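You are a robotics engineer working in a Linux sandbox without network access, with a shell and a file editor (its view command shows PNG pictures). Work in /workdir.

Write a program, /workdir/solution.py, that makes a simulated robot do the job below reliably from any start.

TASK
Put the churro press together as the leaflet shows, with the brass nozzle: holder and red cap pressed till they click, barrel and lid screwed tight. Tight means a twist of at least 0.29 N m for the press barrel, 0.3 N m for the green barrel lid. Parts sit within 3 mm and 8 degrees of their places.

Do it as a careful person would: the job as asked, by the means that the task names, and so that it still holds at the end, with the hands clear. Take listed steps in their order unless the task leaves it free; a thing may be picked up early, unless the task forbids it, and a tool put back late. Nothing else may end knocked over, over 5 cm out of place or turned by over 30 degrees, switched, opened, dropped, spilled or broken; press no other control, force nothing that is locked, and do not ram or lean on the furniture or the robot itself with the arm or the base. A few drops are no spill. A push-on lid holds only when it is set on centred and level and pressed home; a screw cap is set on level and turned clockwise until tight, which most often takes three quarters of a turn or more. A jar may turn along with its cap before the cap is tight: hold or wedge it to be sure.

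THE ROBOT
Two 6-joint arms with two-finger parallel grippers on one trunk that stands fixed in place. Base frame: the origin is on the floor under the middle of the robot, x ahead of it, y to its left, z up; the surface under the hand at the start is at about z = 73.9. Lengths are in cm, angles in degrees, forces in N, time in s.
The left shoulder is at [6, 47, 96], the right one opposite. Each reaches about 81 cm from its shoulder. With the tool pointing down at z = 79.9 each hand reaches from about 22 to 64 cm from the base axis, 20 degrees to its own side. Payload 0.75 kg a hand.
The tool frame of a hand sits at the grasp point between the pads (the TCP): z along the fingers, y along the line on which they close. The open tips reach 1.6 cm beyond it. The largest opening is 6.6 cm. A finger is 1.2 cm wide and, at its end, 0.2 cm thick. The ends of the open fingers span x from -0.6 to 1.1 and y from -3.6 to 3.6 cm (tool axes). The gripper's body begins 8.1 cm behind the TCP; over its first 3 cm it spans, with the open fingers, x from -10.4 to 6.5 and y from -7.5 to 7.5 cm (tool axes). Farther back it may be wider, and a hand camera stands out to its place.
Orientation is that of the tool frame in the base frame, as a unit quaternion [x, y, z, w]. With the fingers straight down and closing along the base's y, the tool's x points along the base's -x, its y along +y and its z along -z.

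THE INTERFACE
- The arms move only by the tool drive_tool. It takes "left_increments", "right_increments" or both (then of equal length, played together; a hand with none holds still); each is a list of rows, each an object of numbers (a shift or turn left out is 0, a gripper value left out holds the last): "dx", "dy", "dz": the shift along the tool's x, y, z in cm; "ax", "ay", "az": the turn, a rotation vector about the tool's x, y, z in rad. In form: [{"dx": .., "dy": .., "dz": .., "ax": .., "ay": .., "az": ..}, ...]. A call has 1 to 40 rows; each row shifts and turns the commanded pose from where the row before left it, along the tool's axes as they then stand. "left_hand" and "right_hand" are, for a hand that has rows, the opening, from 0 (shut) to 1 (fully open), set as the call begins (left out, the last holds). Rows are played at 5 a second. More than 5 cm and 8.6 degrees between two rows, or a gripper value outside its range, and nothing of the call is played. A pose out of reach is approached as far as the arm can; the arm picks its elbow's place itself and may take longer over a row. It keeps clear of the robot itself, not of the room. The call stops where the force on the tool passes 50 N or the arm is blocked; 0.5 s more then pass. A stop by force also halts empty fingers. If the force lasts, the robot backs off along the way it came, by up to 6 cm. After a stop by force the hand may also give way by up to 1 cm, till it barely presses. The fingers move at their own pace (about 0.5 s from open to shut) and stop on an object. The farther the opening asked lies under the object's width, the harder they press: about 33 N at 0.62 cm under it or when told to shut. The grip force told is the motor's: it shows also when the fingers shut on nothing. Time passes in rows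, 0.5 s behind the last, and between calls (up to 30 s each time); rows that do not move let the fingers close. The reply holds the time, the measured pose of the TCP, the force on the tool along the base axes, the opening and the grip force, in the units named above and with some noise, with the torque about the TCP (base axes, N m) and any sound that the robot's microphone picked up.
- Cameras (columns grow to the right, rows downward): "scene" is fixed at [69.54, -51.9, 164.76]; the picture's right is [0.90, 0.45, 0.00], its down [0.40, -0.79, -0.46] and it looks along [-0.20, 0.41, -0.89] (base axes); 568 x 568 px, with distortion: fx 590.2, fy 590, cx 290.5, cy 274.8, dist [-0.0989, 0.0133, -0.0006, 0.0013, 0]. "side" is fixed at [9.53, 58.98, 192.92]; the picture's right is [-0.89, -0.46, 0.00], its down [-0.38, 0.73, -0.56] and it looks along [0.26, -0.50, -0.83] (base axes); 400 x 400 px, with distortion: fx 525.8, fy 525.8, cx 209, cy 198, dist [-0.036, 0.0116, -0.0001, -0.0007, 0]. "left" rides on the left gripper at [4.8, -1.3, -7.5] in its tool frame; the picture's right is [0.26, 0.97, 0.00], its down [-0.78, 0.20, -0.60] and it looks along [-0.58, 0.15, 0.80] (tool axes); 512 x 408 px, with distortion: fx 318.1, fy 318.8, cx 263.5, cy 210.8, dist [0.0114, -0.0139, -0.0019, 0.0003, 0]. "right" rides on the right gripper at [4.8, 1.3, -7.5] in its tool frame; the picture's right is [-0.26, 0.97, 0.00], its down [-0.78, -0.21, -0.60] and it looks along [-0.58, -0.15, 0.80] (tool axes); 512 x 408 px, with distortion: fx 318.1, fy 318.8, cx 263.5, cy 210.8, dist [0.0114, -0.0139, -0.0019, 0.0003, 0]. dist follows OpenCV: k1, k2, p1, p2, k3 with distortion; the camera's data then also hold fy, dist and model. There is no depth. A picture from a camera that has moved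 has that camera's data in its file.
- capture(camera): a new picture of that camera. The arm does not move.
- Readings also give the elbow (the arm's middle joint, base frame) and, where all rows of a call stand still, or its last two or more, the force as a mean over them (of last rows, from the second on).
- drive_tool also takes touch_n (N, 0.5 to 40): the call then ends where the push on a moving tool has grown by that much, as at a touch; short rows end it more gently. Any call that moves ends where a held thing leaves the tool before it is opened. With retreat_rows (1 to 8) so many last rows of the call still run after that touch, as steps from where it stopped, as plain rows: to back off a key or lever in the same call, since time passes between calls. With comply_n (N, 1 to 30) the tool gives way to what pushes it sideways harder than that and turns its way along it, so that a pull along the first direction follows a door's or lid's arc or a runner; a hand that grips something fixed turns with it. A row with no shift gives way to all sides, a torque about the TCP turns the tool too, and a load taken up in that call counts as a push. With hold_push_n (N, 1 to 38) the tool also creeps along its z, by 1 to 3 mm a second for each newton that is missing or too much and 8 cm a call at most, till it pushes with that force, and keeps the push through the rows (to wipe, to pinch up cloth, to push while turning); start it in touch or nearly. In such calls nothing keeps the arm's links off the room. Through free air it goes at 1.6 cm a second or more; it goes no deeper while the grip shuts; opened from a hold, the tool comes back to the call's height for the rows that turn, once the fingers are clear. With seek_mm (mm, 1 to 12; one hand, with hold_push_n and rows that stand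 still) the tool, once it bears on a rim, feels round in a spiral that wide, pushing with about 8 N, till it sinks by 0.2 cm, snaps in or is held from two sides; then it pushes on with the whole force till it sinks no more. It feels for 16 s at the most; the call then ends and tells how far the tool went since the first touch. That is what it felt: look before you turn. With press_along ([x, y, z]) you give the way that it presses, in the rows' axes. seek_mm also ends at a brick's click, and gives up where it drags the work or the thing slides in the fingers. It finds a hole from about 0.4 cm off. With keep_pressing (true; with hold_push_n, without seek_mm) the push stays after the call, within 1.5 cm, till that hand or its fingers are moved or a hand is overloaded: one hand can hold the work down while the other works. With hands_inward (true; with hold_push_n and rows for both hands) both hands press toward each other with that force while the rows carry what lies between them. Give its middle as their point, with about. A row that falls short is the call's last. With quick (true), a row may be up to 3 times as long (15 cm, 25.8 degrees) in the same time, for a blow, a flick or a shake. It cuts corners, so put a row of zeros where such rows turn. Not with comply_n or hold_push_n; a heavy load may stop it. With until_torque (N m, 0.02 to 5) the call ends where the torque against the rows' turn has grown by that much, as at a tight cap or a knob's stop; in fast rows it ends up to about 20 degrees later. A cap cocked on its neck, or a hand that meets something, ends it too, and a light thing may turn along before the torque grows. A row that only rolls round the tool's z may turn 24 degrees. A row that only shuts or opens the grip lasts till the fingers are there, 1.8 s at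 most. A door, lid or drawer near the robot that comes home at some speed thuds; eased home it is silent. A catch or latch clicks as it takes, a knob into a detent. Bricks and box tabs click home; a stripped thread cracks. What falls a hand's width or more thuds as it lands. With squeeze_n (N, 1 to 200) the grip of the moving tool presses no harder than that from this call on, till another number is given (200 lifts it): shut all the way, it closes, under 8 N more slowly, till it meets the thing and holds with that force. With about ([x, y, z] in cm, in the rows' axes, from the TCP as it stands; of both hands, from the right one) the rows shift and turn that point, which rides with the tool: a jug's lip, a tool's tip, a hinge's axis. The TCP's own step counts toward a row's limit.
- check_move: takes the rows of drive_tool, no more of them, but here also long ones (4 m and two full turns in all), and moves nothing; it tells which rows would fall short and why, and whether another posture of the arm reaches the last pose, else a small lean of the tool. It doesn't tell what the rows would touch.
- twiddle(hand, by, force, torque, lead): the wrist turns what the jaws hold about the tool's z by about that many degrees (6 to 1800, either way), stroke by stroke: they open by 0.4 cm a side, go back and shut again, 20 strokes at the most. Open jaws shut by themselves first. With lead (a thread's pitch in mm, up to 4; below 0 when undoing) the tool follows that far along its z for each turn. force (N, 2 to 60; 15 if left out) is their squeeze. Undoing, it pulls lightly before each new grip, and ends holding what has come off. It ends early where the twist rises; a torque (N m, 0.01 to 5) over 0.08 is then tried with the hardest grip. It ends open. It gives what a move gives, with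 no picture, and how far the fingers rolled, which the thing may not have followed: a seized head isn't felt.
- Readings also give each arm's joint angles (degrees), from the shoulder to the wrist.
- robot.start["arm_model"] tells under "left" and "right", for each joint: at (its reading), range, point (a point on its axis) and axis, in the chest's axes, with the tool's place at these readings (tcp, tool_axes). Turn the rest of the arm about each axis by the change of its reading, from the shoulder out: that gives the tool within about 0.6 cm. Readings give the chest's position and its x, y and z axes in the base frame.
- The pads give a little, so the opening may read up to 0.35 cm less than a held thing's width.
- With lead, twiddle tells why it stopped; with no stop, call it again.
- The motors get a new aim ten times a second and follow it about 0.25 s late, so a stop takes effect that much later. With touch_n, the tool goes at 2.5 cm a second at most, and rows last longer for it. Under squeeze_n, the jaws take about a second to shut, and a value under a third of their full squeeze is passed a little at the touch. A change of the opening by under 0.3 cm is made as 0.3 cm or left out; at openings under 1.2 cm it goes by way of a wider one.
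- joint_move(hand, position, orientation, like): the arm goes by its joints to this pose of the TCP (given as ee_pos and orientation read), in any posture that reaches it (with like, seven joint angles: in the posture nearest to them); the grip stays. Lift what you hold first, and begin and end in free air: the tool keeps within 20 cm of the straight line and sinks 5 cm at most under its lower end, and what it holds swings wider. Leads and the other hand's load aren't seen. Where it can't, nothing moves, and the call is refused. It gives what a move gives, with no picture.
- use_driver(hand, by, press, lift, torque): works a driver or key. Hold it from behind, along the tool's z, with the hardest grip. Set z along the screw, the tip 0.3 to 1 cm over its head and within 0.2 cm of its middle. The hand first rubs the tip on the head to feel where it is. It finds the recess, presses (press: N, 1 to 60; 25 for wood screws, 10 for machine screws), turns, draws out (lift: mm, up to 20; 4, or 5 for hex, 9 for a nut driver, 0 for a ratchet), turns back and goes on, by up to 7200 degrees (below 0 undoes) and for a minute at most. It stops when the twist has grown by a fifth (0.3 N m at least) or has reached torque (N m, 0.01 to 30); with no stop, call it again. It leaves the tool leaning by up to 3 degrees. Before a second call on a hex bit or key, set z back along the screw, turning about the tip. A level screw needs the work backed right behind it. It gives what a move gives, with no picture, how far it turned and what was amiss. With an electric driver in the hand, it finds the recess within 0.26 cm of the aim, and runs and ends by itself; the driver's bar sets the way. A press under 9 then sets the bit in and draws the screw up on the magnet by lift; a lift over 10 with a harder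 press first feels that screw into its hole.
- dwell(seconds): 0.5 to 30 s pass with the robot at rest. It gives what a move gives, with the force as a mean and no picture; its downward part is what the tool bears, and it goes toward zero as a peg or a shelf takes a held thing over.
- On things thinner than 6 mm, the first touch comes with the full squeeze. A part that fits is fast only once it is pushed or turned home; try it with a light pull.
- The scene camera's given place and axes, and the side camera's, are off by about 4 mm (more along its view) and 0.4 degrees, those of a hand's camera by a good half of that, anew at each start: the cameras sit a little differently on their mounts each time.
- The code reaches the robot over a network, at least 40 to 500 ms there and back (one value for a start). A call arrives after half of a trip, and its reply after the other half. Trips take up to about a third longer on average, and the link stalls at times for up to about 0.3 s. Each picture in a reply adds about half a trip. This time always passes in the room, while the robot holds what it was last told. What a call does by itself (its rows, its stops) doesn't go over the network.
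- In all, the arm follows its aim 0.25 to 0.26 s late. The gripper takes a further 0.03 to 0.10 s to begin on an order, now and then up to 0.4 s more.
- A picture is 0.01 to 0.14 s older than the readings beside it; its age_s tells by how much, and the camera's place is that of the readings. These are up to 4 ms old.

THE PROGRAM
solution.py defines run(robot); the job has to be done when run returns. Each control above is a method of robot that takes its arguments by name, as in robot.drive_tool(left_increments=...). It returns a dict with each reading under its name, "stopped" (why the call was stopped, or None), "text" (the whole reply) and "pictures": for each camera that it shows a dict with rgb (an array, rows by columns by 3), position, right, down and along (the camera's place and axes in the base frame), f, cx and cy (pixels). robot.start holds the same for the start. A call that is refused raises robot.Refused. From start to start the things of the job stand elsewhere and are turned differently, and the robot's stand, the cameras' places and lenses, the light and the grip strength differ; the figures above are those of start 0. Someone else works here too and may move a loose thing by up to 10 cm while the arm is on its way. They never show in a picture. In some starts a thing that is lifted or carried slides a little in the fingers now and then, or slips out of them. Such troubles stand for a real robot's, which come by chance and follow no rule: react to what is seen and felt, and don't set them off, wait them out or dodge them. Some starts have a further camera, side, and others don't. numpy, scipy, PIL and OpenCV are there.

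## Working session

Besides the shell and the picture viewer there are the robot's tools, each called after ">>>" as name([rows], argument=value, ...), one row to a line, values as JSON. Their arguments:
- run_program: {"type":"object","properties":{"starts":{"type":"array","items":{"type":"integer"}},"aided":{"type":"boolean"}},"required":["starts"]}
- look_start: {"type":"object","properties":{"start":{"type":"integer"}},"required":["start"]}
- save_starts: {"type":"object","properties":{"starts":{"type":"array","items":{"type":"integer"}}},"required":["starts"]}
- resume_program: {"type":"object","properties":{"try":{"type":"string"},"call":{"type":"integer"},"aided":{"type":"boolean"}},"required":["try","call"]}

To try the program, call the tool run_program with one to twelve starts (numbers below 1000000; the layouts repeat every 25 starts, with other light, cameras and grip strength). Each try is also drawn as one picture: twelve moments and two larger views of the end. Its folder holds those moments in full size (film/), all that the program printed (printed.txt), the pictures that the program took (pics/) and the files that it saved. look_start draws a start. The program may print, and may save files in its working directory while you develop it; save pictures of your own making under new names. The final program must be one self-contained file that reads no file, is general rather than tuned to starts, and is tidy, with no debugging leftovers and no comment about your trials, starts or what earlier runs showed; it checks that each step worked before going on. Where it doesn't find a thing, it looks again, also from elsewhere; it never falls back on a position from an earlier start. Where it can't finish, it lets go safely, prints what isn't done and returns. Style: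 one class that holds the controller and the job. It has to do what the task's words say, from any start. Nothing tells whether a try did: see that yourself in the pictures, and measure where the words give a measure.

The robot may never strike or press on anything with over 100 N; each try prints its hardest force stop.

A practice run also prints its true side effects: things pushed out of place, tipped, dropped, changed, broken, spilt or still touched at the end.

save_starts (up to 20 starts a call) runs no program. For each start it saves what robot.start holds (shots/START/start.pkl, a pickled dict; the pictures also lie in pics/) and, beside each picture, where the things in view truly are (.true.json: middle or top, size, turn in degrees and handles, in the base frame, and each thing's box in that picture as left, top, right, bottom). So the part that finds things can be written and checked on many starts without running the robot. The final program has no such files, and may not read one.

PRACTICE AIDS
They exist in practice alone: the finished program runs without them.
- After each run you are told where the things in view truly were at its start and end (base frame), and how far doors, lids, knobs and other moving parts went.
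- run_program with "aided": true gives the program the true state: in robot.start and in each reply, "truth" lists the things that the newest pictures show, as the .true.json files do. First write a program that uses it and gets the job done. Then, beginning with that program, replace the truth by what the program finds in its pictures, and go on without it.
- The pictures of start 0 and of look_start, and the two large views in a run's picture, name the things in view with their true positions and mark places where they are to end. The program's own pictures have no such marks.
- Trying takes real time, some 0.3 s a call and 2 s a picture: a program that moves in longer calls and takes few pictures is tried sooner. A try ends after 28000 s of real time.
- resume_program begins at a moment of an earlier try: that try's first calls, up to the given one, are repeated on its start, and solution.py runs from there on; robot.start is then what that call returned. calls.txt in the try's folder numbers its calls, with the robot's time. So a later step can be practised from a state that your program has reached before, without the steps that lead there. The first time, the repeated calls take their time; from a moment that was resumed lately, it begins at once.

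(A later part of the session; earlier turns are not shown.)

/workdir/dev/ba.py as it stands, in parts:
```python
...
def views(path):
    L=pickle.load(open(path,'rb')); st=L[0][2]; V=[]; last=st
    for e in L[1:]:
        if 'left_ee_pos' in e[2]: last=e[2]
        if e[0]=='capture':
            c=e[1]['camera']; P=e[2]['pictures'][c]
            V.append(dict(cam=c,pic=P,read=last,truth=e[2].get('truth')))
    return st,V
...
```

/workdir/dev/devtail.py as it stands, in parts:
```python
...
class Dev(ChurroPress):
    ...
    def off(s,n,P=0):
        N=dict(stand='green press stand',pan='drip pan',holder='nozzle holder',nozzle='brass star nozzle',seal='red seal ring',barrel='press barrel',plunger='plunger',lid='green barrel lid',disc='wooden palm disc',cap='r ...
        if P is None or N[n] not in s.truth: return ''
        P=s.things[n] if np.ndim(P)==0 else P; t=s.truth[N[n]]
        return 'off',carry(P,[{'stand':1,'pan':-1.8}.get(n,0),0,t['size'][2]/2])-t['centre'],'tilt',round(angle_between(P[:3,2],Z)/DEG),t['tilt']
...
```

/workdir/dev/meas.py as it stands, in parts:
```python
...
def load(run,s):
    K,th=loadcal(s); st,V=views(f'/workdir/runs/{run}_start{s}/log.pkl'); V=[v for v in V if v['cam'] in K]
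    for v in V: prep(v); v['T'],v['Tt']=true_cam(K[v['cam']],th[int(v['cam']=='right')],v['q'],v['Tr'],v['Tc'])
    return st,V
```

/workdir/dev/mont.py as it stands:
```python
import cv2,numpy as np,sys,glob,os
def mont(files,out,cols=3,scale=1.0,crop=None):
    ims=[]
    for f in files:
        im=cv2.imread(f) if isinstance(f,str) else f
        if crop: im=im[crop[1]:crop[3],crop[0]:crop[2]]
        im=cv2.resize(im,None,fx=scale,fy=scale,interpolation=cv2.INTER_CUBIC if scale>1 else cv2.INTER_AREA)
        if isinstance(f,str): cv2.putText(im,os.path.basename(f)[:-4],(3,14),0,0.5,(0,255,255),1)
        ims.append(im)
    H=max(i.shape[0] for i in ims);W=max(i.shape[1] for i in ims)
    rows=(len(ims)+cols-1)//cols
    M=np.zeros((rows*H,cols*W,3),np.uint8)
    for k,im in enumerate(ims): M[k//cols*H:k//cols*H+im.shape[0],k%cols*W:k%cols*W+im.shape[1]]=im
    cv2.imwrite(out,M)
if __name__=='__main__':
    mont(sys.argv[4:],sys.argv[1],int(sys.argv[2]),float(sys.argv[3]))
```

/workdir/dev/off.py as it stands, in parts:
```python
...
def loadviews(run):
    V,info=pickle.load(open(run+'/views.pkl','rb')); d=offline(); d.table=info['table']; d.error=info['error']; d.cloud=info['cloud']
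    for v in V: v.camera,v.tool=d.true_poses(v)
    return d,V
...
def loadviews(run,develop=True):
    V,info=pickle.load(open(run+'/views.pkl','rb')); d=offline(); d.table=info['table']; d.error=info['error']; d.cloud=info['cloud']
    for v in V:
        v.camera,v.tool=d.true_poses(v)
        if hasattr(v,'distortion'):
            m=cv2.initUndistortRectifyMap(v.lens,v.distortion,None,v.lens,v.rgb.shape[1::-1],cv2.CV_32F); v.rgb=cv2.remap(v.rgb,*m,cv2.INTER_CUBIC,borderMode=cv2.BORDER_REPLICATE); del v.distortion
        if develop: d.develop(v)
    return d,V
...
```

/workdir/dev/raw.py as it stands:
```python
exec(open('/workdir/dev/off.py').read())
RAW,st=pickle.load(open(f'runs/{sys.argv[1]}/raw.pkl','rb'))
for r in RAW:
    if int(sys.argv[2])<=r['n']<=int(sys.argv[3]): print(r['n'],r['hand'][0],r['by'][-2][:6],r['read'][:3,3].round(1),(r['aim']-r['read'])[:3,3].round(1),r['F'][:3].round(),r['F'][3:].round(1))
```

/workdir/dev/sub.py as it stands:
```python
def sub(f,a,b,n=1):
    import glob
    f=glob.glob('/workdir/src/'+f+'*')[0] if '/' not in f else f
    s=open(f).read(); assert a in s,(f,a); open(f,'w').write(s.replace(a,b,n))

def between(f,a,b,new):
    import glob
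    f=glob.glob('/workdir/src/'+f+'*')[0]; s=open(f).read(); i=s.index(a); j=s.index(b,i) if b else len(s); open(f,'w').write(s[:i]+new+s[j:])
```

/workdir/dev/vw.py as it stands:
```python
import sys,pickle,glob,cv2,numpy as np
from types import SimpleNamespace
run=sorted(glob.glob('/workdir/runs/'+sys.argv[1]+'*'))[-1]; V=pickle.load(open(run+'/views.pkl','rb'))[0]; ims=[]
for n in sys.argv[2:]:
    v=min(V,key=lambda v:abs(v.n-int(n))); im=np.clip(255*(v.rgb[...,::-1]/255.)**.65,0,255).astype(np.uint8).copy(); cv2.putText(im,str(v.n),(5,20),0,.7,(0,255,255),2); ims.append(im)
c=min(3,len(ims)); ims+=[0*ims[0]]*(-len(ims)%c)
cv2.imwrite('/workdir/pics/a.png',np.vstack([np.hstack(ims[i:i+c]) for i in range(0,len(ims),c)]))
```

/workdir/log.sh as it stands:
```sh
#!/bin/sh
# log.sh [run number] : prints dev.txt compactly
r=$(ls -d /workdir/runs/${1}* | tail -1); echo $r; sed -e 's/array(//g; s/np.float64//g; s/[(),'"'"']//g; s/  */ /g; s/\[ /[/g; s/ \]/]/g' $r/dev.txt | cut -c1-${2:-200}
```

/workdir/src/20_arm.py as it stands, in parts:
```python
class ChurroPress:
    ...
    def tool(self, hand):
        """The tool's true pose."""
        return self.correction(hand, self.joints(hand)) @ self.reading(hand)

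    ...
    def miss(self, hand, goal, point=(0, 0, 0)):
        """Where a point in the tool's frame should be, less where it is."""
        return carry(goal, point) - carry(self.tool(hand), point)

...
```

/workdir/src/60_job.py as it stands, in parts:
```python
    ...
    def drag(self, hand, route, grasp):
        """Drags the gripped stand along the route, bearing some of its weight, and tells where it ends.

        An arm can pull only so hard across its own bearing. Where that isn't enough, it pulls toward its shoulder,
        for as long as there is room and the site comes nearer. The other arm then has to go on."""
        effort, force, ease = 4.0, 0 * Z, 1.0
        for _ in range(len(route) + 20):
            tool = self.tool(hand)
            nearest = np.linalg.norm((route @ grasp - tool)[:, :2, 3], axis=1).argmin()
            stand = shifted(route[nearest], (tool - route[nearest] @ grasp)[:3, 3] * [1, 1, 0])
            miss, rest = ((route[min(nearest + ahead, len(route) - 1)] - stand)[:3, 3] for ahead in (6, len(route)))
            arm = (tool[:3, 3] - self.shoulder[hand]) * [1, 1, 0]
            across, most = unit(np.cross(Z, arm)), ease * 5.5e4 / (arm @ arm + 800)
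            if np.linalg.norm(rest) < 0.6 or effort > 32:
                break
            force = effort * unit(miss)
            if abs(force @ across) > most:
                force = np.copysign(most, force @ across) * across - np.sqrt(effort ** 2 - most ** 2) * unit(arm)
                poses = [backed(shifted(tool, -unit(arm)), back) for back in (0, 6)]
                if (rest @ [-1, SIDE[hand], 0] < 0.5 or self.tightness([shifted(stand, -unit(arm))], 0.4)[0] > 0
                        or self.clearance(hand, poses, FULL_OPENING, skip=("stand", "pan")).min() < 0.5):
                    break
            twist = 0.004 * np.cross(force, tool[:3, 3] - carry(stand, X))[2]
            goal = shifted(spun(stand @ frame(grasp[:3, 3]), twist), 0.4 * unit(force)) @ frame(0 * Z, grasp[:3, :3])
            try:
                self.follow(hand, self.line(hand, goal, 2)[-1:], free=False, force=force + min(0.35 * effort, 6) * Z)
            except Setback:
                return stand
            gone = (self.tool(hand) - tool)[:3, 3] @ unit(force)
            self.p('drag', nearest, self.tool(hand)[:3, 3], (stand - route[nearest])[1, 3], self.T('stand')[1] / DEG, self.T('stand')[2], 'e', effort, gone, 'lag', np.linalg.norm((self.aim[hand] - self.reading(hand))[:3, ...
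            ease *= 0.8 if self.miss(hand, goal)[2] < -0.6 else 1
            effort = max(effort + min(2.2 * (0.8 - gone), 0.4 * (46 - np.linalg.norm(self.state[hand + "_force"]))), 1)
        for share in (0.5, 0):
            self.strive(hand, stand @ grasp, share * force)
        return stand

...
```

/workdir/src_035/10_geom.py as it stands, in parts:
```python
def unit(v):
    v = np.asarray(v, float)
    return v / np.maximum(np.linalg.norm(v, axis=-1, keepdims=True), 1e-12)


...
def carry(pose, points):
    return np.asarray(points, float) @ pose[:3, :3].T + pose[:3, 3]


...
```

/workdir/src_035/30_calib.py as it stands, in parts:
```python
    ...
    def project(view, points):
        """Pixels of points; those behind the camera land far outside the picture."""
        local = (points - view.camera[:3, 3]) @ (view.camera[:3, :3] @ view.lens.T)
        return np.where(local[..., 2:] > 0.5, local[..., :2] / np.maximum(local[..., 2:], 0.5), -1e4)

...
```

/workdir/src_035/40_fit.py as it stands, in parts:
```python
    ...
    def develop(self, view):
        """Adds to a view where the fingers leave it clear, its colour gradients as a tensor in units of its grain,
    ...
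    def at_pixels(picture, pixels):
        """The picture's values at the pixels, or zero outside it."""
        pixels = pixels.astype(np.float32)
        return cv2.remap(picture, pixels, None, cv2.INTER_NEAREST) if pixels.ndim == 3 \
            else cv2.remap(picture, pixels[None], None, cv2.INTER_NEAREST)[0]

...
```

```bash
cd /workdir && ./log.sh 038 130 | sed 's/^\[\([0-9]*\) [0-9]*s\]/\1/' | awk '$2!="drag" || $1%3==0' | sed 's/ drag//' | head -80
```

```text
/workdir/runs/038_start16
184 sight stand 0.59 0.32 0.65 [0.02 -0. -0.01] off [0.21 0.33 -0.07] tilt 0 0
191 width right 1.4 [55.58 -1.25] [29.6 -2.5]
192 0 [57.62 -3.63 81.57] -0.01 -85.0 0 e 4.0 0.03 lag 3.44 [31. -3. -6.] 2.28 1.42
195 0 [57.5 -3.75 81.6] -0.13 -85.0 0 e 8.96 0.01 lag 4.52 [34. -4. -8.] 5.0 1.45
198 1 [57.27 -3.97 81.67] -0.21 -87.0 0 e 13.98 0.11 lag 6.16 [24. -9. -8.] 7.69 1.52
201 2 [56.62 -4.46 81.74] -0.64 -90.0 0 e 18.23 0.31 lag 6.18 [37. -9. -8.] 10.57 1.58
204 5 [55.58 -5.06 81.87] -1.09 -91.0 0 e 21.38 0.45 lag 6.0 [36. -10. -6.] 12.7 1.7
207 9 [54.28 -5.81 82.1] -1.76 -92.0 0 e 23.47 0.43 lag 5.69 [33. -9. -6.] 14.07 1.74
213 sight stand 0.61 0.31 0.69 [0.42 0.28 -0.02] off [0.15 0.24 -0.08] tilt 0 0
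216 sight stand 0.58 0.28 0.67 [0.02 -0.01 -0.12] off [0.17 0.26 -0.2] tilt 0 0
225 width left 1.42 [52.75 -3.11] [29.6 -2.5]
228 0 [54.85 -0.91 81.72] 0.0 -92.0 0 e 7.22 0.01 lag 4.05 [31. 5. -8.] -3.63 1.39
231 1 [54.69 -0.82 81.75] 0.08 -92.0 0 e 12.2 0.03 lag 5.79 [37. 7. -9.] -6.0 1.46
234 2 [53.9 -0.66 81.88] 0.23 -95.0 0 e 16.39 0.32 lag 6.02 [36. 8. -9.] -8.7 1.51
237 5 [53.05 -0.27 81.99] 0.51 -96.0 0 e 19.64 0.31 lag 5.8 [38. 9. -7.] -10.86 1.55
240 8 [51.98 0.43 82.07] 1.13 -96.0 0 e 22.41 0.38 lag 5.78 [35. 10. -7.] -12.6 1.67
243 11 [50.76 1.26 82.29] 1.9 -96.0 0 e 24.74 0.48 lag 4.73 [37. 8. -4.] -14.18 1.74
246 14 [49.74 2.38 82.58] 2.85 -95.0 0 e 26.9 0.53 lag 3.18 [38. 5. -2.] -15.34 1.78
249 16 [49.21 3.16 82.78] 3.86 -94.0 0 e 29.54 0.24 lag 4.15 [31. 2. 6.] -16.58 1.81
251 >> drive_tool {} [stopped in row 1 left hand: the held thing left the tool; the commanded pose is now the measured one]
255 sight stand 0.58 0.36 0.69 [1.18 -1.54 -0.11] off [0.22 0.27 -0.19] tilt 0 0
258 sight stand 0.58 0.3 0.62 [-0.02 0.05 0.12] off [0.22 0.29 -0.07] tilt 0 0
267 width right 1.28 [47.71 0.11] [29.6 -2.5]
270 0 [49.85 -2.05 81.56] 0.07 -94.0 0 e 7.39 0.02 lag 3.19 [20. -4. -3.] 3.96 1.32
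273 1 [49.35 -2.21 81.54] 0.05 -91.0 0 e 12.09 0.27 lag 4.13 [35. -4. -2.] 6.43 1.37
276 4 [48.37 -2.56 81.56] -0.13 -89.0 0 e 15.19 0.29 lag 5.22 [37. -9. -1.] 7.8 1.43
279 7 [47.23 -2.93 81.54] -0.36 -88.0 0 e 18.26 0.45 lag 5.74 [35. -10. -2.] 9.39 1.5
282 11 [45.68 -3.82 81.63] -0.89 -88.0 0 e 20.09 0.53 lag 5.67 [34. -9. -0.] 10.55 1.58
285 16 [44.17 -4.88 81.78] -1.71 -89.0 0 e 21.74 0.54 lag 5.57 [33. -11. -6.] 11.51 1.72
293 sight stand 0.62 0.36 0.66 [0.52 0.36 0.06] off [0.24 0.39 -0.13] tilt 0 0
296 sight stand 0.61 0.29 0.71 [-0.09 0.01 0.04] off [0.17 0.44 -0.09] tilt 0 0
307 width left 1.28 [41.43 -3.1] [29.6 -2.5]
309 1 [43.51 -0.99 81.32] 0.03 -90.0 0 e 5.74 0.02 lag 2.84 [34. 3. -5.] -2.76 1.31
312 1 [43.28 -0.91 81.41] 0.12 -92.0 0 e 10.49 0.01 lag 4.3 [24. 5. -4.] -4.91 1.31
315 2 [42.76 -0.82 81.45] 0.1 -94.0 0 e 15.3 0.32 lag 5.64 [33. 9. -5.] -7.25 1.36
318 5 [41.43 -0.36 81.55] 0.4 -97.0 0 e 17.92 0.48 lag 5.56 [34. 10. -10.] -9.16 1.36
321 10 [39.9 0.43 81.56] 1.05 -99.0 0 e 19.7 0.55 lag 5.45 [31. 10. -8.] -10.34 1.42
324 15 [38.26 1.29 81.58] 1.85 -100.0 0 e 21.04 0.54 lag 5.38 [29. 11. -9.] -11.16 1.5
327 19 [36.55 2.27 81.58] 2.67 -101.0 0 e 22.34 0.64 lag 5.3 [29. 9. -7.] -11.94 1.6
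335 sight stand 0.64 0.28 0.69 [0.27 0.01 0.1] off [0.15 0.36 -0.03] tilt 0 0
338 sight stand 0.59 0.31 0.65 [0.04 -0.06 -0.04] off [0.18 0.29 -0.07] tilt 0 0
345 width right 1.33 [33.35 0.84] [29.6 -2.5]
348 0 [35.34 -1.61 81.53] -0.02 -101.0 0 e 7.53 0.03 lag 2.42 [23. -2. -4.] 4.01 1.34
351 1 [34.76 -2.1 81.58] -0.12 -99.0 1 e 11.88 0.36 lag 2.51 [32. -2. -4.] 6.38 1.38
354 5 [33.84 -3.02 81.56] -0.03 -97.0 0 e 14.54 0.47 lag 2.65 [32. -4. -4.] 7.81 1.42
357 10 [32.72 -4.25 81.57] -0.14 -95.0 0 e 16.3 0.5 lag 3.05 [31. -6. -3.] 8.96 1.5
365 sight stand 0.62 0.31 0.68 [0.19 0.04 -0.04] off [0.18 0.32 -0.08] tilt 0 0
371 sight stand 0.6 0.54 0.84 [0.04 0.06 -0.07] off [0.21 0.36 -0.14] tilt 0 0
378 sight stand 0.59 0.55 0.81 [-0.04 -0.07 -0.01] off [0.18 0.32 -0.16] tilt 0 0
```

```bash
cd /workdir && cat > /tmp/e.py <<'EOF'
exec(open('dev/sub.py').read())
sub('60','''            across, most = unit(np.cross(Z, arm)), ease * 5.5e4 / (arm @ arm + 800)
            if np.linalg.norm(rest) < 0.6 or effort > 32:
''','''            rise = tool[2, 3] - level
            ease *= 0.8 if rise > 0.35 else 1
            across, most = unit(np.cross(Z, arm)), ease * 5.5e4 / (arm @ arm + 800)
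            if np.linalg.norm(rest) < 0.6 or effort > 32 or rise > 0.65:
''')
sub('60','effort, force, ease = 4.0, 0 * Z, 1.0','effort, force, ease, level = 4.0, 0 * Z, 1.0, self.tool(hand)[2, 3]')
sub('60','''            ease *= 0.8 if self.miss(hand, goal)[2] < -0.6 else 1
''','')
sub('60','twist = 0.004 *','twist = 0.0025 *')
sub('60','0.4 * unit(force)) @','0.8 * unit(force)) @')
sub('60','min(0.35 * effort, 6)','min(0.3 * effort, 5)')
sub('60','min(2.2 * (0.8 - gone),','min(3 * (0.9 - gone),')
EOF
python3 /tmp/e.py; ./log.sh 035_start9 170 | grep -vE "find|place " | sed -n 1,70p
```

```text
/workdir/runs/035_start9
[44 134s] sight stand 0.57 0.33 0.64 [-0.09 0.01 0.12] off [-0.73 0.17 0.31] tilt 0 0
[53 148s] width 1.27
[79 180s] sight stand 0.58 0.34 0.56 [0.17 -0.2 0.1] off [-0.71 0.07 0.29] tilt 0 0
[85 192s] sight stand 0.57 0.52 0.75 [0.04 0.01 -0.09] off [-0.68 0.07 0.2] tilt 0 0
[92 209s] sight stand 0.63 0.58 0.79 [-0.04 0.02 -0.04] off [-0.73 0.1 0.16] tilt 0 0
[92 209s] CHECKPOINT pan
[97 216s] sight pan 0.78 0.53 0.73 [-0.1 -0.03 0.2] off [-0.68 0.12 0.19] tilt 0 0
[97 216s] sight left_tray 0.89 0.23 0.4 [-0.09 0.04 0.01] off [-0.84 0.19 0.07] tilt 1 0
[97 216s] TAKE pan left 0.0 3.9 0.93
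[109 234s] width 2.13 31.1 [-0.02 -0.05 -0.04]
[111 236s] load pan 0.62 0.51 [-0.09 -0.13 -0.01] [0.12 -0.46 -0.24] off [-0.65 0.2 0.14] tilt 0 1
[114 241s] load pan 0.55 0.64 [0.08 0.02 0.17] [0.08 0.02 -0.08] off [-0.71 0.07 0.09] tilt 0 1
[133 281s] inspect pan 3 0.68 0.68 [-0.03 -0.33 0.51] [-0.59 5.93] true [-1.04 -0.43 2.05] -1.0 5
[133 281s] SETBACK the pan doesnt sit in its place
[133 281s] CHECKPOINT 
[180 421s] sight stand 0.59 0.51 0.69 [0. 0.07 -0.01] off [-0.68 0.1 0.19] tilt 0 0
[187 438s] sight stand 0.63 0.57 0.69 [-0.03 -0.02 0.04] off [-0.71 0.09 0.23] tilt 0 0
[194 455s] inspect pan 3 0.62 0.67 [-0.04 -0.39 0.42] [-1.09 3.53] true [-1.04 -0.43 2.05] -1.0 5
[194 455s] CHECKPOINT pan
[199 465s] sight pan 0.54 0.4 0.68 [-0. -0.17 0.11] off [-0.67 0.04 0.28] tilt 0 5
[199 465s] TAKE pan right 0.0 3.9 4.84
[205 477s] width 2.19 31.2 [-0.02 -0.04 -0.04]
[207 478s] load pan 0.45 0.43 [0.04 0.08 0.01] [0.3 -0.01 0.48] off [-0.7 0.14 0.29] tilt 1 3
[207 478s] SETBACK the right arm has no clear way to [22.8 -12.8 87.5]
[207 478s] CHECKPOINT 
[211 483s] load pan 0.43 0.45 [0. -0.01 0.01] [0.19 0.05 -0.16] off [-0.74 0.19 0.26] tilt 1 3
[211 483s] SETBACK the right arm has no clear way to [27.7 -28.3 87.5]
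[211 483s] CHECKPOINT 
[215 489s] load pan 0.44 0.48 [0.01 0. 0.01] [0.02 0.15 -0.] off [-0.74 0.19 0.26] tilt 1 3
[215 489s] SETBACK the right arm has no clear way to [27.7 -28.3 87.5]
[215 489s] CHECKPOINT 
[219 495s] load pan 0.47 0.46 [0. -0. 0.] [-0.03 0. 0.1] off [-0.74 0.19 0.26] tilt 1 3
```

```bash
cd /workdir && python3 dev/raw.py 035_start9 112 128; awk '$1>=112 && $1<=128' runs/035_start9/moves.txt | cut -c1-70; python3 dev/vw.py 035_start9 114 129 131 133 198 207
```

```text
112 l travel [21.2  5.5 87.6] [29.2 19.4 -6.2] [ 1. -0.  2.] [ 0.1  0.1 -0.1]
115 l move [21.6  5.5 79.8] [-0.5 -0.2  8.1] [ 0. -2.  1.] [ 0.1  0.1 -0. ]
116 l move [21.5  5.6 79.8] [ 0.5 -0.   0.3] [ 4. -7. -5.] [0.1 0.1 0.1]
117 l move [22.1 -3.9 79.7] [-0.6  8.9  1.4] [-4. 12.  0.] [-0.1  0.  -0.1]
118 l move [22.1 -4.1 79.3] [-0.1 -0.5  1.6] [-2.  7.  0.] [ 0.1  0.1 -0.1]
119 l move [22.2 -4.2 79. ] [-0.1 -0.5  1.1] [-1.  1.  6.] [-0.1 -0.1  0.1]
120 l move [22.3 -4.3 78.9] [-0.2  0.1  0.1] [-2.  5.  8.] [-0.4 -0.1  0.1]
121 l move [22.5 -4.3 79. ] [-0.6  0.1 -0.4] [-6. 11.  2.] [-0.2 -0.1  0.2]
122 l move [22.5 -4.3 78.8] [ 1.  -0.   0.7] [-2. -7.  7.] [-0.3 -0.1  0.2]
123 l let_go [22.5 -4.3 79. ] [ 1.2  0.6 -0.1] [-4. 10. -0.] [-0.1  0.1 -0. ]
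124 l let_go [22.6 -4.4 79. ] [ 0.3 -0.6  1.3] [-2.  4. -0.] [ 0.1 -0.   0. ]
125 l move [22.6 -4.5 80.9] [ 0.3 -0.5 -0.5] [ 1.  0. -5.] [-0.1  0.  -0. ]
126 l let_go [22.6 -4.4 80.9] [ 0.4 -0.8  2.3] [ 0. -0. -5.] [-0. -0.  0.]
127 l move [22.6 -4.2 85.3] [ 0.4 -1.  -2.1] [-0. -0. -5.] [-0.1 -0.   0.1]
128 l travel [30.4  0.5 93.3] [-7.2 -5.2 -5.6] [ 3. -6. -2.] [0.1 0.  0.1]
115 l [ 0.11  0.19 -7.88] -> [-0.15  0.15  0.01] 1 [ 0.12  0.16 -0.1  
116 l [-0.15  0.15  0.01] -> [-0.05  0.06  0.06] 1 [ 0.12  0.12 -0.07 
117 l [ 0.61 -9.41  0.06] -> [-0.01 -0.    0.05] 1 [ 0.11  0.15 -0.16 
118 l [-0.  -0.  -0.7] -> [-0.08  0.25 -0.21] 0 [ 0.11  0.15 -0.16  0.
119 l [-0.08  0.24 -0.91] -> [-0.19  0.35 -0.66] 0 [ 0.11  0.15 -0.16 
120 l [-0.19  0.34 -1.06] -> [-0.2   0.48 -0.92] 0 [ 0.11  0.15 -0.16 
121 l [ 0.6   0.54 -0.42] -> [ 0.33  0.5  -0.5 ] 0 [ 0.11  0.15 -0.16 
122 l [ 0.59  0.74 -0.68] -> [ 0.6   0.76 -0.56] 0 [ 0.11  0.15 -0.16 
125 l [0.   0.11 1.8 ] -> [-0.07  0.17 -0.03] 1 [ 0.11  0.1  -0.03  0.
127 l [0.02 0.24 4.41] -> [-0.08  0.04 -0.03] 1 [ 0.08  0.07  0.04  0.
```

View /workdir/pics/a.png

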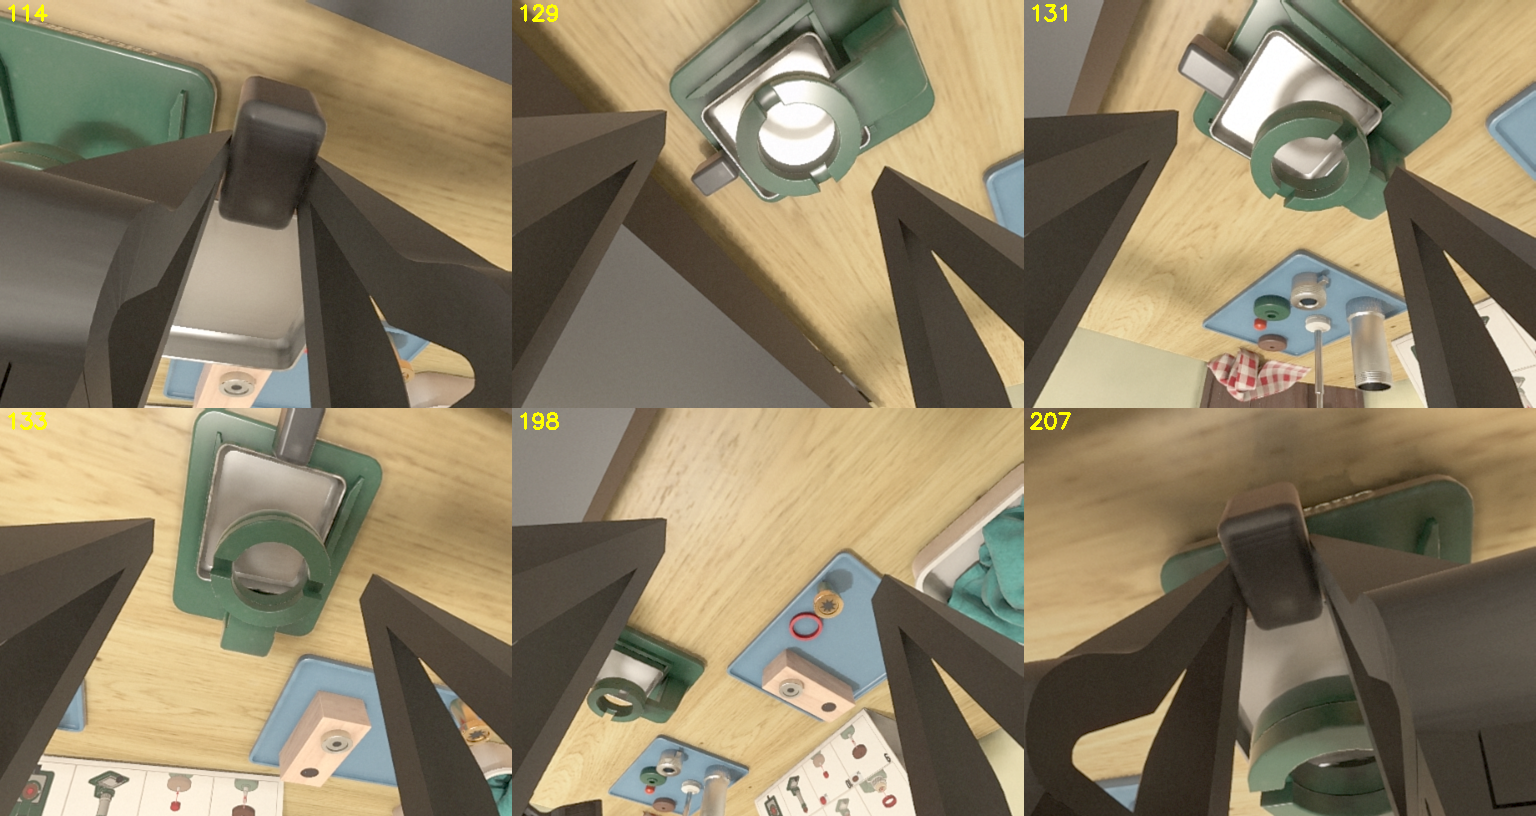

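```bash
cd /workdir && ./log.sh 035_start13 150 | grep -E "cap|SETBACK|place pan" | head -40; ./log.sh 035_start6 190 | grep -E "SETBACK|push|inspect" | head -20
```

```text
[42 89s] find cap [0.24 0.63] [0.2 0.51] off [0.58 -0.46 0.04] tilt 0 0
[87 191s] place pan 0.72 463
[90 192s] SETBACK the pan isnt where it was
[131 282s] find cap [0.25 0.64] [0.18 0.47] off [0.58 -0.45 0.07] tilt 0 0
[146 344s] place pan 0.73 463
[184 407s] place cap 0.0 0
[611 1034s] place cap 0.0 0
[866 1366s] CHECKPOINT cap
[868 1374s] place cap 0.58 66
[871 1376s] sight cap 0.5 0.38 0.04 [0.07 0.03 -0.1] off [0.65 -0.43 -0.03] tilt 0 0
[871 1376s] SETBACK the cap isnt where it was
[912 1461s] find cap [0.27 0.67] [0.2 0.52] off [0.6 -0.47 0.04] tilt 0 0
[932 1526s] CHECKPOINT cap
[934 1533s] place cap 0.6 66
[937 1535s] sight cap 0.57 0.39 0.08 [0.08 0.08 -0.11] off [0.68 -0.39 -0.07] tilt 0 0
[937 1535s] SETBACK the cap isnt where it was
[978 1620s] find cap [0.26 0.65] [0.2 0.52] off [0.61 -0.49 0.04] tilt 0 0
[998 1684s] CHECKPOINT cap
[1000 1692s] place cap 0.59 66
[1003 1694s] sight cap 0.53 0.38 0.05 [0.01 0.09 -0.1] off [0.63 -0.4 -0.06] tilt 0 0
[1003 1694s] SETBACK the cap isnt where it was
[1044 1778s] find cap [0.27 0.65] [0.2 0.51] off [0.61 -0.48 0.03] tilt 0 0
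[1064 1843s] CHECKPOINT cap
[1066 1851s] place cap 0.6 66
[1069 1853s] sight cap 0.54 0.39 0.05 [0.04 0.05 -0.1] off [0.66 -0.42 -0.06] tilt 0 0
[1069 1853s] SETBACK the cap isnt where it was
[226 358s] inspect pan 3 0.55 0.56 [-0.03 -0.1 0.08] [-1.07 0.24] true [-0.9 -0.06 1.55] 0.0 0
[270 425s] inspect holder 3 0.57 0.61 [-0.15 -0.2 0.77] [-2.54 -3.25] true [0. -0.07 7.65] 181.0 4
[297 454s] push right 48 [-0.14 -0.16 -0.4] [-15.7 -16.1 36.2] [0.35 -0.2 -0.21]
[300 458s] SETBACK the holder doesnt click
[361 625s] inspect pan 3 0.62 0.63 [-0.07 -0.15 0.14] [-0.7 -0.48] true [-0.9 -0.06 1.55] 0.0 0
[367 640s] inspect holder 3 0.6 0.62 [-0.12 -0.17 0.4] [-1.43 -2.37] true [0. -0.07 7.25] 181.0 5
[392 667s] push right 48 [0.02 -0.09 0.07] [-10.2 -8.9 34.2] [-0.42 -0.3 -0.08]
[401 683s] inspect holder 3 0.61 0.64 [-0.04 -0.01 -0.06] [-0.99 0.02] true [-0. 0.03 6.75] 180.0 1
[446 760s] inspect nozzle 3 0.52 0.37 [0.07 0.07 -0.23] [0.25 0.19] true [0.1 0.04 6.4] 43.0 1
[486 829s] inspect seal 3 0.6 0.41 [-0.05 0.07 -0.23] [0.72 0.06] true [-0. 0.03 10.2] 63.0 0
[527 888s] inspect barrel 3 0.59 0.51 [0.02 -0.03 0.68] [-0.1 -0.23] true [0.1 0.04 9.6] 32.0 0
[528 892s] SETBACK the left arm cant reach [45.3 -3.2 100.3]
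[582 1040s] inspect seal 0 0.0 0.0 [-0.6 -0.6 -0.3] [0. 0.] true [0.1 0.04 10.2] 63.0 0
[582 1040s] SETBACK the seal isnt on the press
[636 1187s] inspect seal 0 0.0 0.0 [-0.6 -0.6 -0.3] [0. 0.] true [0.1 0.04 10.2] 63.0 0
[636 1187s] SETBACK the seal isnt on the press
[690 1327s] inspect seal 0 0.0 0.0 [-0.6 -0.6 -0.3] [0. 0.] true [0.1 0.04 10.2] 63.0 0
[690 1327s] SETBACK the seal isnt on the press
```

```bash
cd /workdir && cat src/40_fit.py; sed -n '/def view_from/,$p' src/30_calib.py
```

```text
    # ------------------------------------------------------------------ fitting shapes to pictures

    def develop(self, view):
        """Adds to a view where the fingers leave it clear, its colour gradients as a tensor in units of its grain,
        its edges as blurred waves of their direction, and its chroma."""
        tone = cv2.GaussianBlur(np.sqrt(view.rgb / np.float32(255)), (0, 0), 0.7)
        dx, dy = cv2.Scharr(tone, -1, 1, 0), cv2.Scharr(tone, -1, 0, 1)
        tensor = np.dstack([(dx * dx).sum(2), (dx * dy).sum(2), (dy * dy).sum(2)])
        view.clear = np.zeros(tone.shape[:2], np.uint8)
        view.clear[4:-4, 4:-4] = 1
        for corners in finger_corners(view.opening):
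            hull = cv2.convexHull(self.project(view, carry(view.tool, corners)).astype(np.int32))
            cv2.fillConvexPoly(view.clear, hull, 0)
        grain = np.percentile((tensor[..., 0] + tensor[..., 2])[view.clear > 0], 30)
        view.tensor = tensor = tensor / np.float32(0.05 + 4 * grain)
        cos, sin = tensor[..., 0] - tensor[..., 2], 2 * tensor[..., 1]
        power, angle = np.hypot(cos, sin), np.arctan2(sin, cos) / 2
        pixels, across = np.indices(power.shape)[::-1].transpose(1, 2, 0), np.dstack([np.cos(angle), np.sin(angle)])
        beside = [cv2.remap(power, (pixels + way * across).astype(np.float32), None, cv2.INTER_LINEAR) for way in (1, -1)]
        thin = (power >= np.maximum(*beside)) * view.clear * power / (power + 2)
        waves = [cv2.GaussianBlur(thin * wave(n * angle), (0, 0), 1.8) * 4.5 for n in (2, 4) for wave in (np.cos, np.sin)]
        view.waves = np.dstack(waves) / np.maximum(cv2.GaussianBlur(thin, (0, 0), 1.8) * 4.5, 1)[..., None]
        logs = np.log(cv2.blur(view.rgb, (3, 3)) + np.float32(8))
        view.chroma = logs[..., ::2] - logs[..., 1:2]

    @staticmethod
    def at_pixels(picture, pixels):
        """The picture's values at the pixels, or zero outside it."""
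        pixels = pixels.astype(np.float32)
        return cv2.remap(picture, pixels, None, cv2.INTER_NEAREST) if pixels.ndim == 3 \
            else cv2.remap(picture, pixels[None], None, cv2.INTER_NEAREST)[0]

    @staticmethod
    def outline(part, eye):
        """The pieces of edge that stand out when a part is seen from this place in its frame."""
        sight = eye - part.edges[:, :3]
        one, two = (sight * part.edges[:, 6:9]).sum(1) > 0, (sight * part.edges[:, 9:12]).sum(1) > 0
        return part.edges[(one != two) | (one & (part.edges[:, 12] > 0))]

    def hidden(self, points, eye, scene):
        """Which points the things of the scene, pairs of a name and a pose, hide from the eye."""
        hidden = np.zeros(len(points), bool)
        for name, pose in scene:
            local, solids = carry(inverse(pose), points), self.parts[name].solids
            way, gone, left = unit(carry(inverse(pose), eye) - local), np.full(len(points), 0.15), np.flatnonzero(~hidden)
            while len(left):
                gap = distance_to(solids, local[left] + way[left] * gone[left, None])
                hidden[left[gap < -0.04]] = True
                gone[left] += np.maximum(gap, 0.15)
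                left = left[(gap >= -0.04) & (gone[left] < np.minimum(np.linalg.norm(eye - points[left], axis=1), 25))]
        return hidden

    def evidence(self, name, pose, view, scene, reach):
        """For each piece of edge in sight: the picture's edges across it, within reach in pixels, how far it moves
        across when the part is shifted or turned about its middle, and how much it counts."""
        part, eye = self.parts[name], view.camera[:3, 3]
        edges = self.outline(part, carry(inverse(pose), eye))
        points, tangents = carry(pose, edges[:, :3]), edges[:, 3:6] @ pose[:3, :3].T
        seen = self.at_pixels(view.clear, self.project(view, points)) > 0
        seen[seen] = ~self.hidden(points[seen], eye, [(name, pose), *scene])
        if seen.sum() < 8:
            return None
        points, pixels = points[seen], self.project(view, points[seen])
        along = (self.project(view, points + 0.01 * tangents[seen]) - pixels) * 100
        across = unit(along) @ [[0, 1], [-1, 0]]
        shift = np.stack([((self.project(view, points + 0.01 * axis) - pixels) * across).sum(1) * 100 for axis in (X, Y, Z)], 1)
        spots = pixels[:, None] + across[:, None] * np.arange(-reach, reach + 0.1, 0.5)[:, None]
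        tensor = cv2.remap(view.tensor, spots.astype(np.float32), None, cv2.INTER_CUBIC)
        u, v = across[:, :1], across[:, 1:]
        power = np.maximum(tensor[..., 0] * u * u + 2 * tensor[..., 1] * u * v + tensor[..., 2] * v * v, 0)
        peak = (power > np.roll(power, 1, 1)) & (power >= np.roll(power, -1, 1)) & (self.at_pixels(view.clear, spots) > 0)
        aligned = np.clip(power / (np.abs(tensor[..., 0] + tensor[..., 2]) + 1e-6), 0, 1) ** 8
        return SimpleNamespace(
            pixels=pixels, peaks=(peak * aligned * power / (power + 1))[:, 1:-1],
            slopes=np.c_[shift, np.cross(points - carry(pose, part.middle), shift)],
            weight=np.linalg.norm(along, axis=1) / np.linalg.norm(shift, axis=1))

    def fit(self, name, pose, views, doubt, scene=(), axes=np.eye(3)):
        """Fits a part's edges to the views. Its pose is known within doubt: three shifts and three turns, in these axes.

        The result tells the pose, the share of the edges that the pictures bear out, and how many were in sight."""
        middle, moved, spread = self.parts[name].middle, np.zeros(6), np.kron(np.eye(2), axes) / np.maximum(doubt, 1e-5)
        prior = spread @ spread.T
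        for blurs in ((2.0, 1.5, 1.2), (1.2, 1.0, 0.8), (0.8, 0.7, 0.7)):
            reach = int(4 * blurs[0]) + 1
            found = [e for e in (self.evidence(name, pose, view, scene, reach) for view in views) if e]
            if not found:
                return SimpleNamespace(pose=pose, score=0.0, count=0)
            peaks, slopes, weight = (np.concatenate([getattr(e, key) for e in found]) for key in ("peaks", "slopes", "weight"))
            offsets, step = np.arange(-reach, reach + 0.1, 0.5)[1:-1], np.zeros(6)
            for blur in np.repeat(blurs, 3):
                pull = peaks * np.exp(-0.5 * ((offsets - (slopes @ step)[:, None]) / blur) ** 2)
                support = pull.sum(1)
                trust = weight * support / (support + 0.15) / (2 * blur) ** 2
                normal = slopes.T @ (slopes * trust[:, None]) + prior
                step = np.linalg.solve(normal, slopes.T @ (trust * (pull @ offsets) / (support + 1e-9)) - prior @ moved)
            centre, turn = carry(pose, middle), rotation(step[3:])
            pose, moved = frame(centre + step[:3] - turn @ centre, turn) @ pose, moved + step
        borne_out = (peaks * np.exp(-0.5 * ((offsets - (slopes @ step)[:, None]) / 1.2) ** 2)).max(1)
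        return SimpleNamespace(pose=pose, score=borne_out @ weight / weight.sum(), count=len(weight))

    def match(self, name, pose, shifts, views, scene=None, pieces=90):
        """How well a part's edges, and how well its colour, agree with the views at each of these shifts from the pose."""
        part, sums = self.parts[name], np.zeros((4, len(shifts)))
        for view in views:
            eye, basis = view.camera[:3, 3], (view.camera[:3, :3] @ view.lens.T).astype(np.float32)
            spots = carry(pose, part.spots)
            if not self.at_pixels(view.clear, self.project(view, spots + few(shifts, 5)[:, None])).any():
                continue
            edges = few(self.outline(part, carry(inverse(pose), eye)), pieces)
            if scene is not None:
                edges = edges[~self.hidden(carry(pose, edges[:, :3]), eye, [(name, pose), *scene])]
            points, tangents = carry(pose, edges[:, :3]), edges[:, 3:6] @ pose[:3, :3].T
            along = self.project(view, points + 0.01 * tangents) - self.project(view, points)
            angle = np.arctan2(along[:, 0], -along[:, 1])
            local = (np.vstack([spots, points]) - eye).astype(np.float32) @ basis + (shifts.astype(np.float32) @ basis)[:, None]
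            pixels = local[..., :2] / np.maximum(local[..., 2:], 0.5)
            clear, count = self.at_pixels(view.clear, pixels), len(spots)
            off = self.at_pixels(view.chroma, pixels[:, :count]) - np.float32(part.colour)
            sums[2] += (clear[:, :count] / (1 + (off[..., 0] / 0.25) ** 4 + (off[..., 1] / 0.35) ** 4)).sum(1)
            sums[3] += clear[:, :count].sum(1)
            if len(points):
                waves = np.stack([wave(n * angle) for n in (2, 4) for wave in (np.cos, np.sin)], 1).astype(np.float32)
                sums[0] += self.at_pixels(view.waves, pixels[:, count:]).reshape(len(shifts), -1) @ waves.ravel() / 2
                sums[1] += clear[:, count:].sum(1)
        return sums[0] / (sums[1] + 0.5 * pieces), sums[2] / (sums[3] + 6)
    def view_from(self, hand, target, distance, axes):
        """A list of the view, if it can be had, with the target in the clear middle of the picture."""
        sight = np.array([4.8, -1.3 * SIDE[hand], -7.5]) + distance * unit([-0.36, 0.13 * SIDE[hand], 0.92])
        pose = self.within_reach(hand, frame(target - axes @ sight, axes))
        if pose is None or self.clearance(hand, [pose], FULL_OPENING).min() < 2:
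            return []
        self.travel(hand, pose)
        return [self.look(hand)]

    def views_of(self, hand, target, distance, slants=((-70, 0), (0, 10), (70, 0))):
        """Views of a place from slants: pairs of a turn off the arm's own bearing and a lean, in degrees."""
        x, y, _ = target - self.shoulder[hand]
        self.park(OTHER[hand])
        return [view for turn, lean in np.array(slants) * DEG
                for view in self.view_from(hand, target, distance, tool_axes(np.arctan2(y, x) + turn, lean))]

    def survey(self):
        """Both hands look the table over from varied postures. The first such views also calibrate the arms."""
        stations = ((52, 42, 40, 10, 5, 0), (52, 36, 36, 65, -15, 90), (55, 34, 38, -55, 20, -80),
                    (56, 22, 36, 0, 15, -10), (50, 20, 33, -90, 0, 0), (54, 8, 38, -45, 22, -40),
                    (50, 0, 37, -5, 20, -70), (46, 12, 34, 40, 8, 20), (36, 2, 33, -105, 15, -70))
        views, farther = [], len(self.views) / 9 if self.cloud is None else 5 * ("barrel" in self.done)
        for hand in HANDS:
            self.park(hand)
        for hand, side in SIDE.items():
            for x, y, distance, yaw, lean, toward in stations:
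                axes = tool_axes(side * yaw * DEG, lean * DEG, side * toward * DEG)
                views += self.view_from(hand, np.array([x, side * y, self.table + 2]), distance + farther, axes)
            self.park(hand)
        if self.cloud is None:
            for view in views:
                self.add_to_calibration(view)
            self.calibrate()
        return views
```

```bash
cd /workdir && ./log.sh 035_start13 150 | grep -E "^\[(8[7-9]|90) "; cat runs/03[2-5]*/dev.txt | grep " sight " | awk '{n=$4; s[n]=s[n]" "$5"/"$7; } END{for(n in s) if(n!="stand") print n, s[n]}' | sed 's/0\.//g'; python3 dev/vw.py 035_start13 87 90 868 871
```

```text
[87 191s] place pan 0.72 463
[87 191s] place left_tray 0.86 168
[87 191s] place seal 0.86 128
[87 191s] place steel_nozzle 0.75 47
[87 191s] place nozzle 0.0 0
[89 192s] place stand 0.68 563
[90 192s] sight pan 0.4 0.25 0.62 [-1.13 0.15 0.21] off [1.97 -0.28 0.07] tilt 0 0
[90 192s] SETBACK the pan isnt where it was
[90 192s] CHECKPOINT 
pan  76/73 78/68 73/72 75/7 73/69 76/72 69/74 8/7 78/73 69/88 77/77 7/88 74/77 69/89 76/77 8/73 4/62 71/72 75/7 78/67 81/76 78/73 54/68
barrel  59/81 57/81 58/81 67/66 6/78 68/66 15/67 66/74 7/59 64/87 63/86 63/86 69/58 6/7 67/68 66/74
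cap  55/77 52/84 53/77 57/66 11/01 52/76 61/73 53/79 54/61 5/04 57/08 53/05 54/05 54/78
lid  47/76 53/87 48/76 49/76 51/73 1/45 56/9 48/77 52/75 52/76 57/74
plunger  63/5 51/41 49/43 58/66 62/45 61/85 64/74 54/49 53/49 63/63 67/68 47/49 48/49 59/57 16/65 64/73 65/62 47/38 52/41 62/69 65/53 52/35 53/36 63/47 6/36 54/33 5/34 56/45 6/44 55/47 6/46 65/48 55/55 58/57 67/59
right_tray  83/33 89/48 82/34 74/5 82/44 86/53 85/62 87/62 84/4 6/61 69/36 77/44 88/59 94/57 8/54 78/53 82/27 87/39 89/51 96/47 95/41 94/42 92/55 1/1 06/28 17/36 2/35 19/03 11/43 86/49 76/43 81/49 9/6 94/5 88/49 85/59 79/4 83/34 88/6 95/54 86/5 86/61 87/4 88/48 86/29 93/6 95/48 92/51 83/54
holder  62/73 61/59 71/77 68/71 67/76 65/76 1/63 68/76 75/72 71/76 7/75 69/77 7/68 69/73 71/74
disc  47/78 51/79 49/88 5/79 5/92 52/79 11/05 51/9 49/78 5/78 47/86 41/76 52/77
seal  84/71 85/59 84/8 77/87 85/8 84/71 83/61 86/78 87/36 84/7 87/39 85/78
nozzle  71/56 69/65 52/77 67/75 66/83 65/71 61/76 58/86 66/74 67/81 71/59 7/62 6/76 73/4 63/76 63/83
left_tray  9/36 91/39 86/4 75/34 75/46 88/4 75/2 75/28 92/39 78/36 75/52 75/52 89/39 77/22 71/29 67/34 78/39 73/53 92/39 78/38 79/47 9/44 92/4 83/24 76/42 85/44 8/39 83/25 88/4 89/4 78/42 84/4 94/39 8/37 78/51 89/4
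```

View /workdir/pics/a.png

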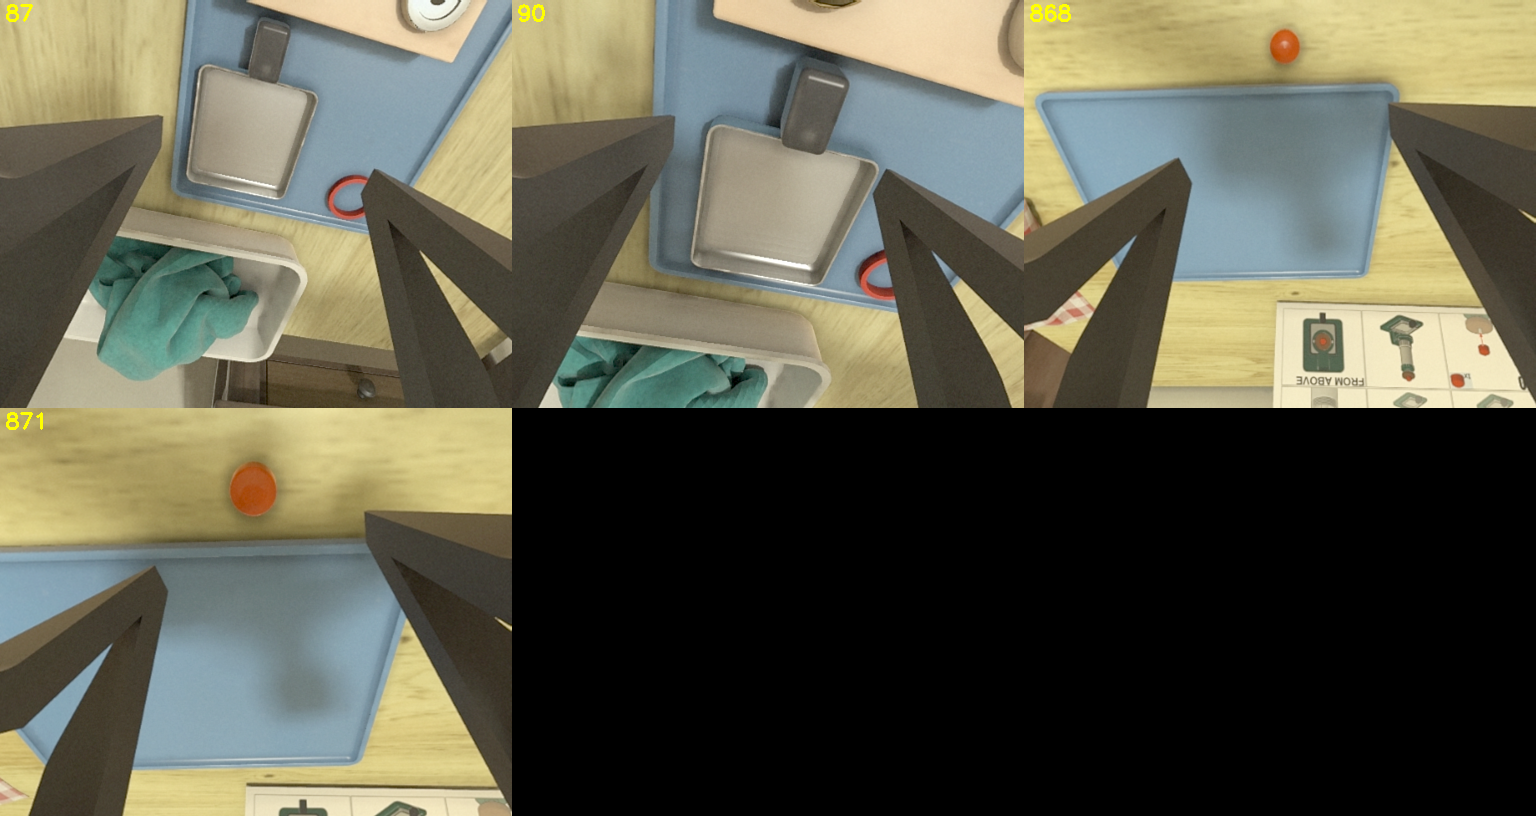

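```bash
cd /workdir && cat > /tmp/c.py <<'EOF'
exec(open('/workdir/dev/off.py').read())
import re
for run in sorted(glob.glob('runs/03[35]_*')):
    if not glob.glob(run+'/views.pkl'): continue
    d,V=loadviews(run,False); out=[]
    for m in re.finditer(r'\[(\d+) \d+s\] sight (cap|seal|nozzle|disc|lid) ',open(run+'/dev.txt').read()):
        n,name=int(m[1]),m[2]; v=[v for v in V if v.n==n][0]
        if name in [o[0] for o in out]: continue
        ck=max(int(f.split('_')[-1][:-4]) for f in glob.glob(run+'/ck_*.pkl') if int(f.split('_')[-1][:-4])<n)
        P=pickle.load(open(f'{run}/ck_{ck}.pkl','rb'))['things'][name]; d.develop(v)
        px=d.project(v,carry(P,d.parts[name].spots)); out.append((name,np.median(d.at_pixels(v.chroma,px),0)))
    print(run[5:],*[f'{a} {b}' for a,b in out])
EOF
python3 /tmp/c.py
```

```text
033_start0
033_start13 nozzle [ 0.24 -0.65] seal [ 1.06 -0.29]
033_start16
033_start2 nozzle [ 0.24 -0.83] seal [ 1.03 -0.15] lid [-0.29 -0.26] disc [ 0.24 -0.23] cap [ 0.91 -0.34]
033_start3 nozzle [ 0.23 -0.67] seal [ 0.96 -0.44] lid [-0.29 -0.24] disc [ 0.29 -0.19] cap [ 0.99 -0.48]
033_start4 nozzle [ 0.3  -0.69] seal [ 1.01 -0.55] lid [-0.24 -0.38] disc [ 0.28 -0.35] cap [ 1.07 -0.25]
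033_start6
033_start7 nozzle [ 0.3  -0.78] seal [ 1.07 -0.63] lid [-0.17  0.01] disc [-0.19  0.03] cap [ 0.18 -0.25]
033_start8 nozzle [ 0.25 -0.73] seal [ 1.02 -0.38]
033_start9
035_start0 nozzle [ 0.28 -0.77] seal [ 1.19 -0.17] lid [-0.24 -0.36] disc [ 0.29 -0.37] cap [ 1.12 -0.33]
035_start13 nozzle [ 0.25 -0.67] seal [ 1.06 -0.28] lid [-0.33 -0.34] disc [ 0.29 -0.41] cap [ 1.   -1.18]
035_start16
035_start6 nozzle [ 0.25 -0.5 ] seal [ 0.9  -0.04]
035_start8 nozzle [ 0.25 -0.69] seal [ 1.03 -0.39] lid [-0.24 -0.18] disc [ 0.32 -0.11] cap [ 1.01 -0.33]
035_start9
```

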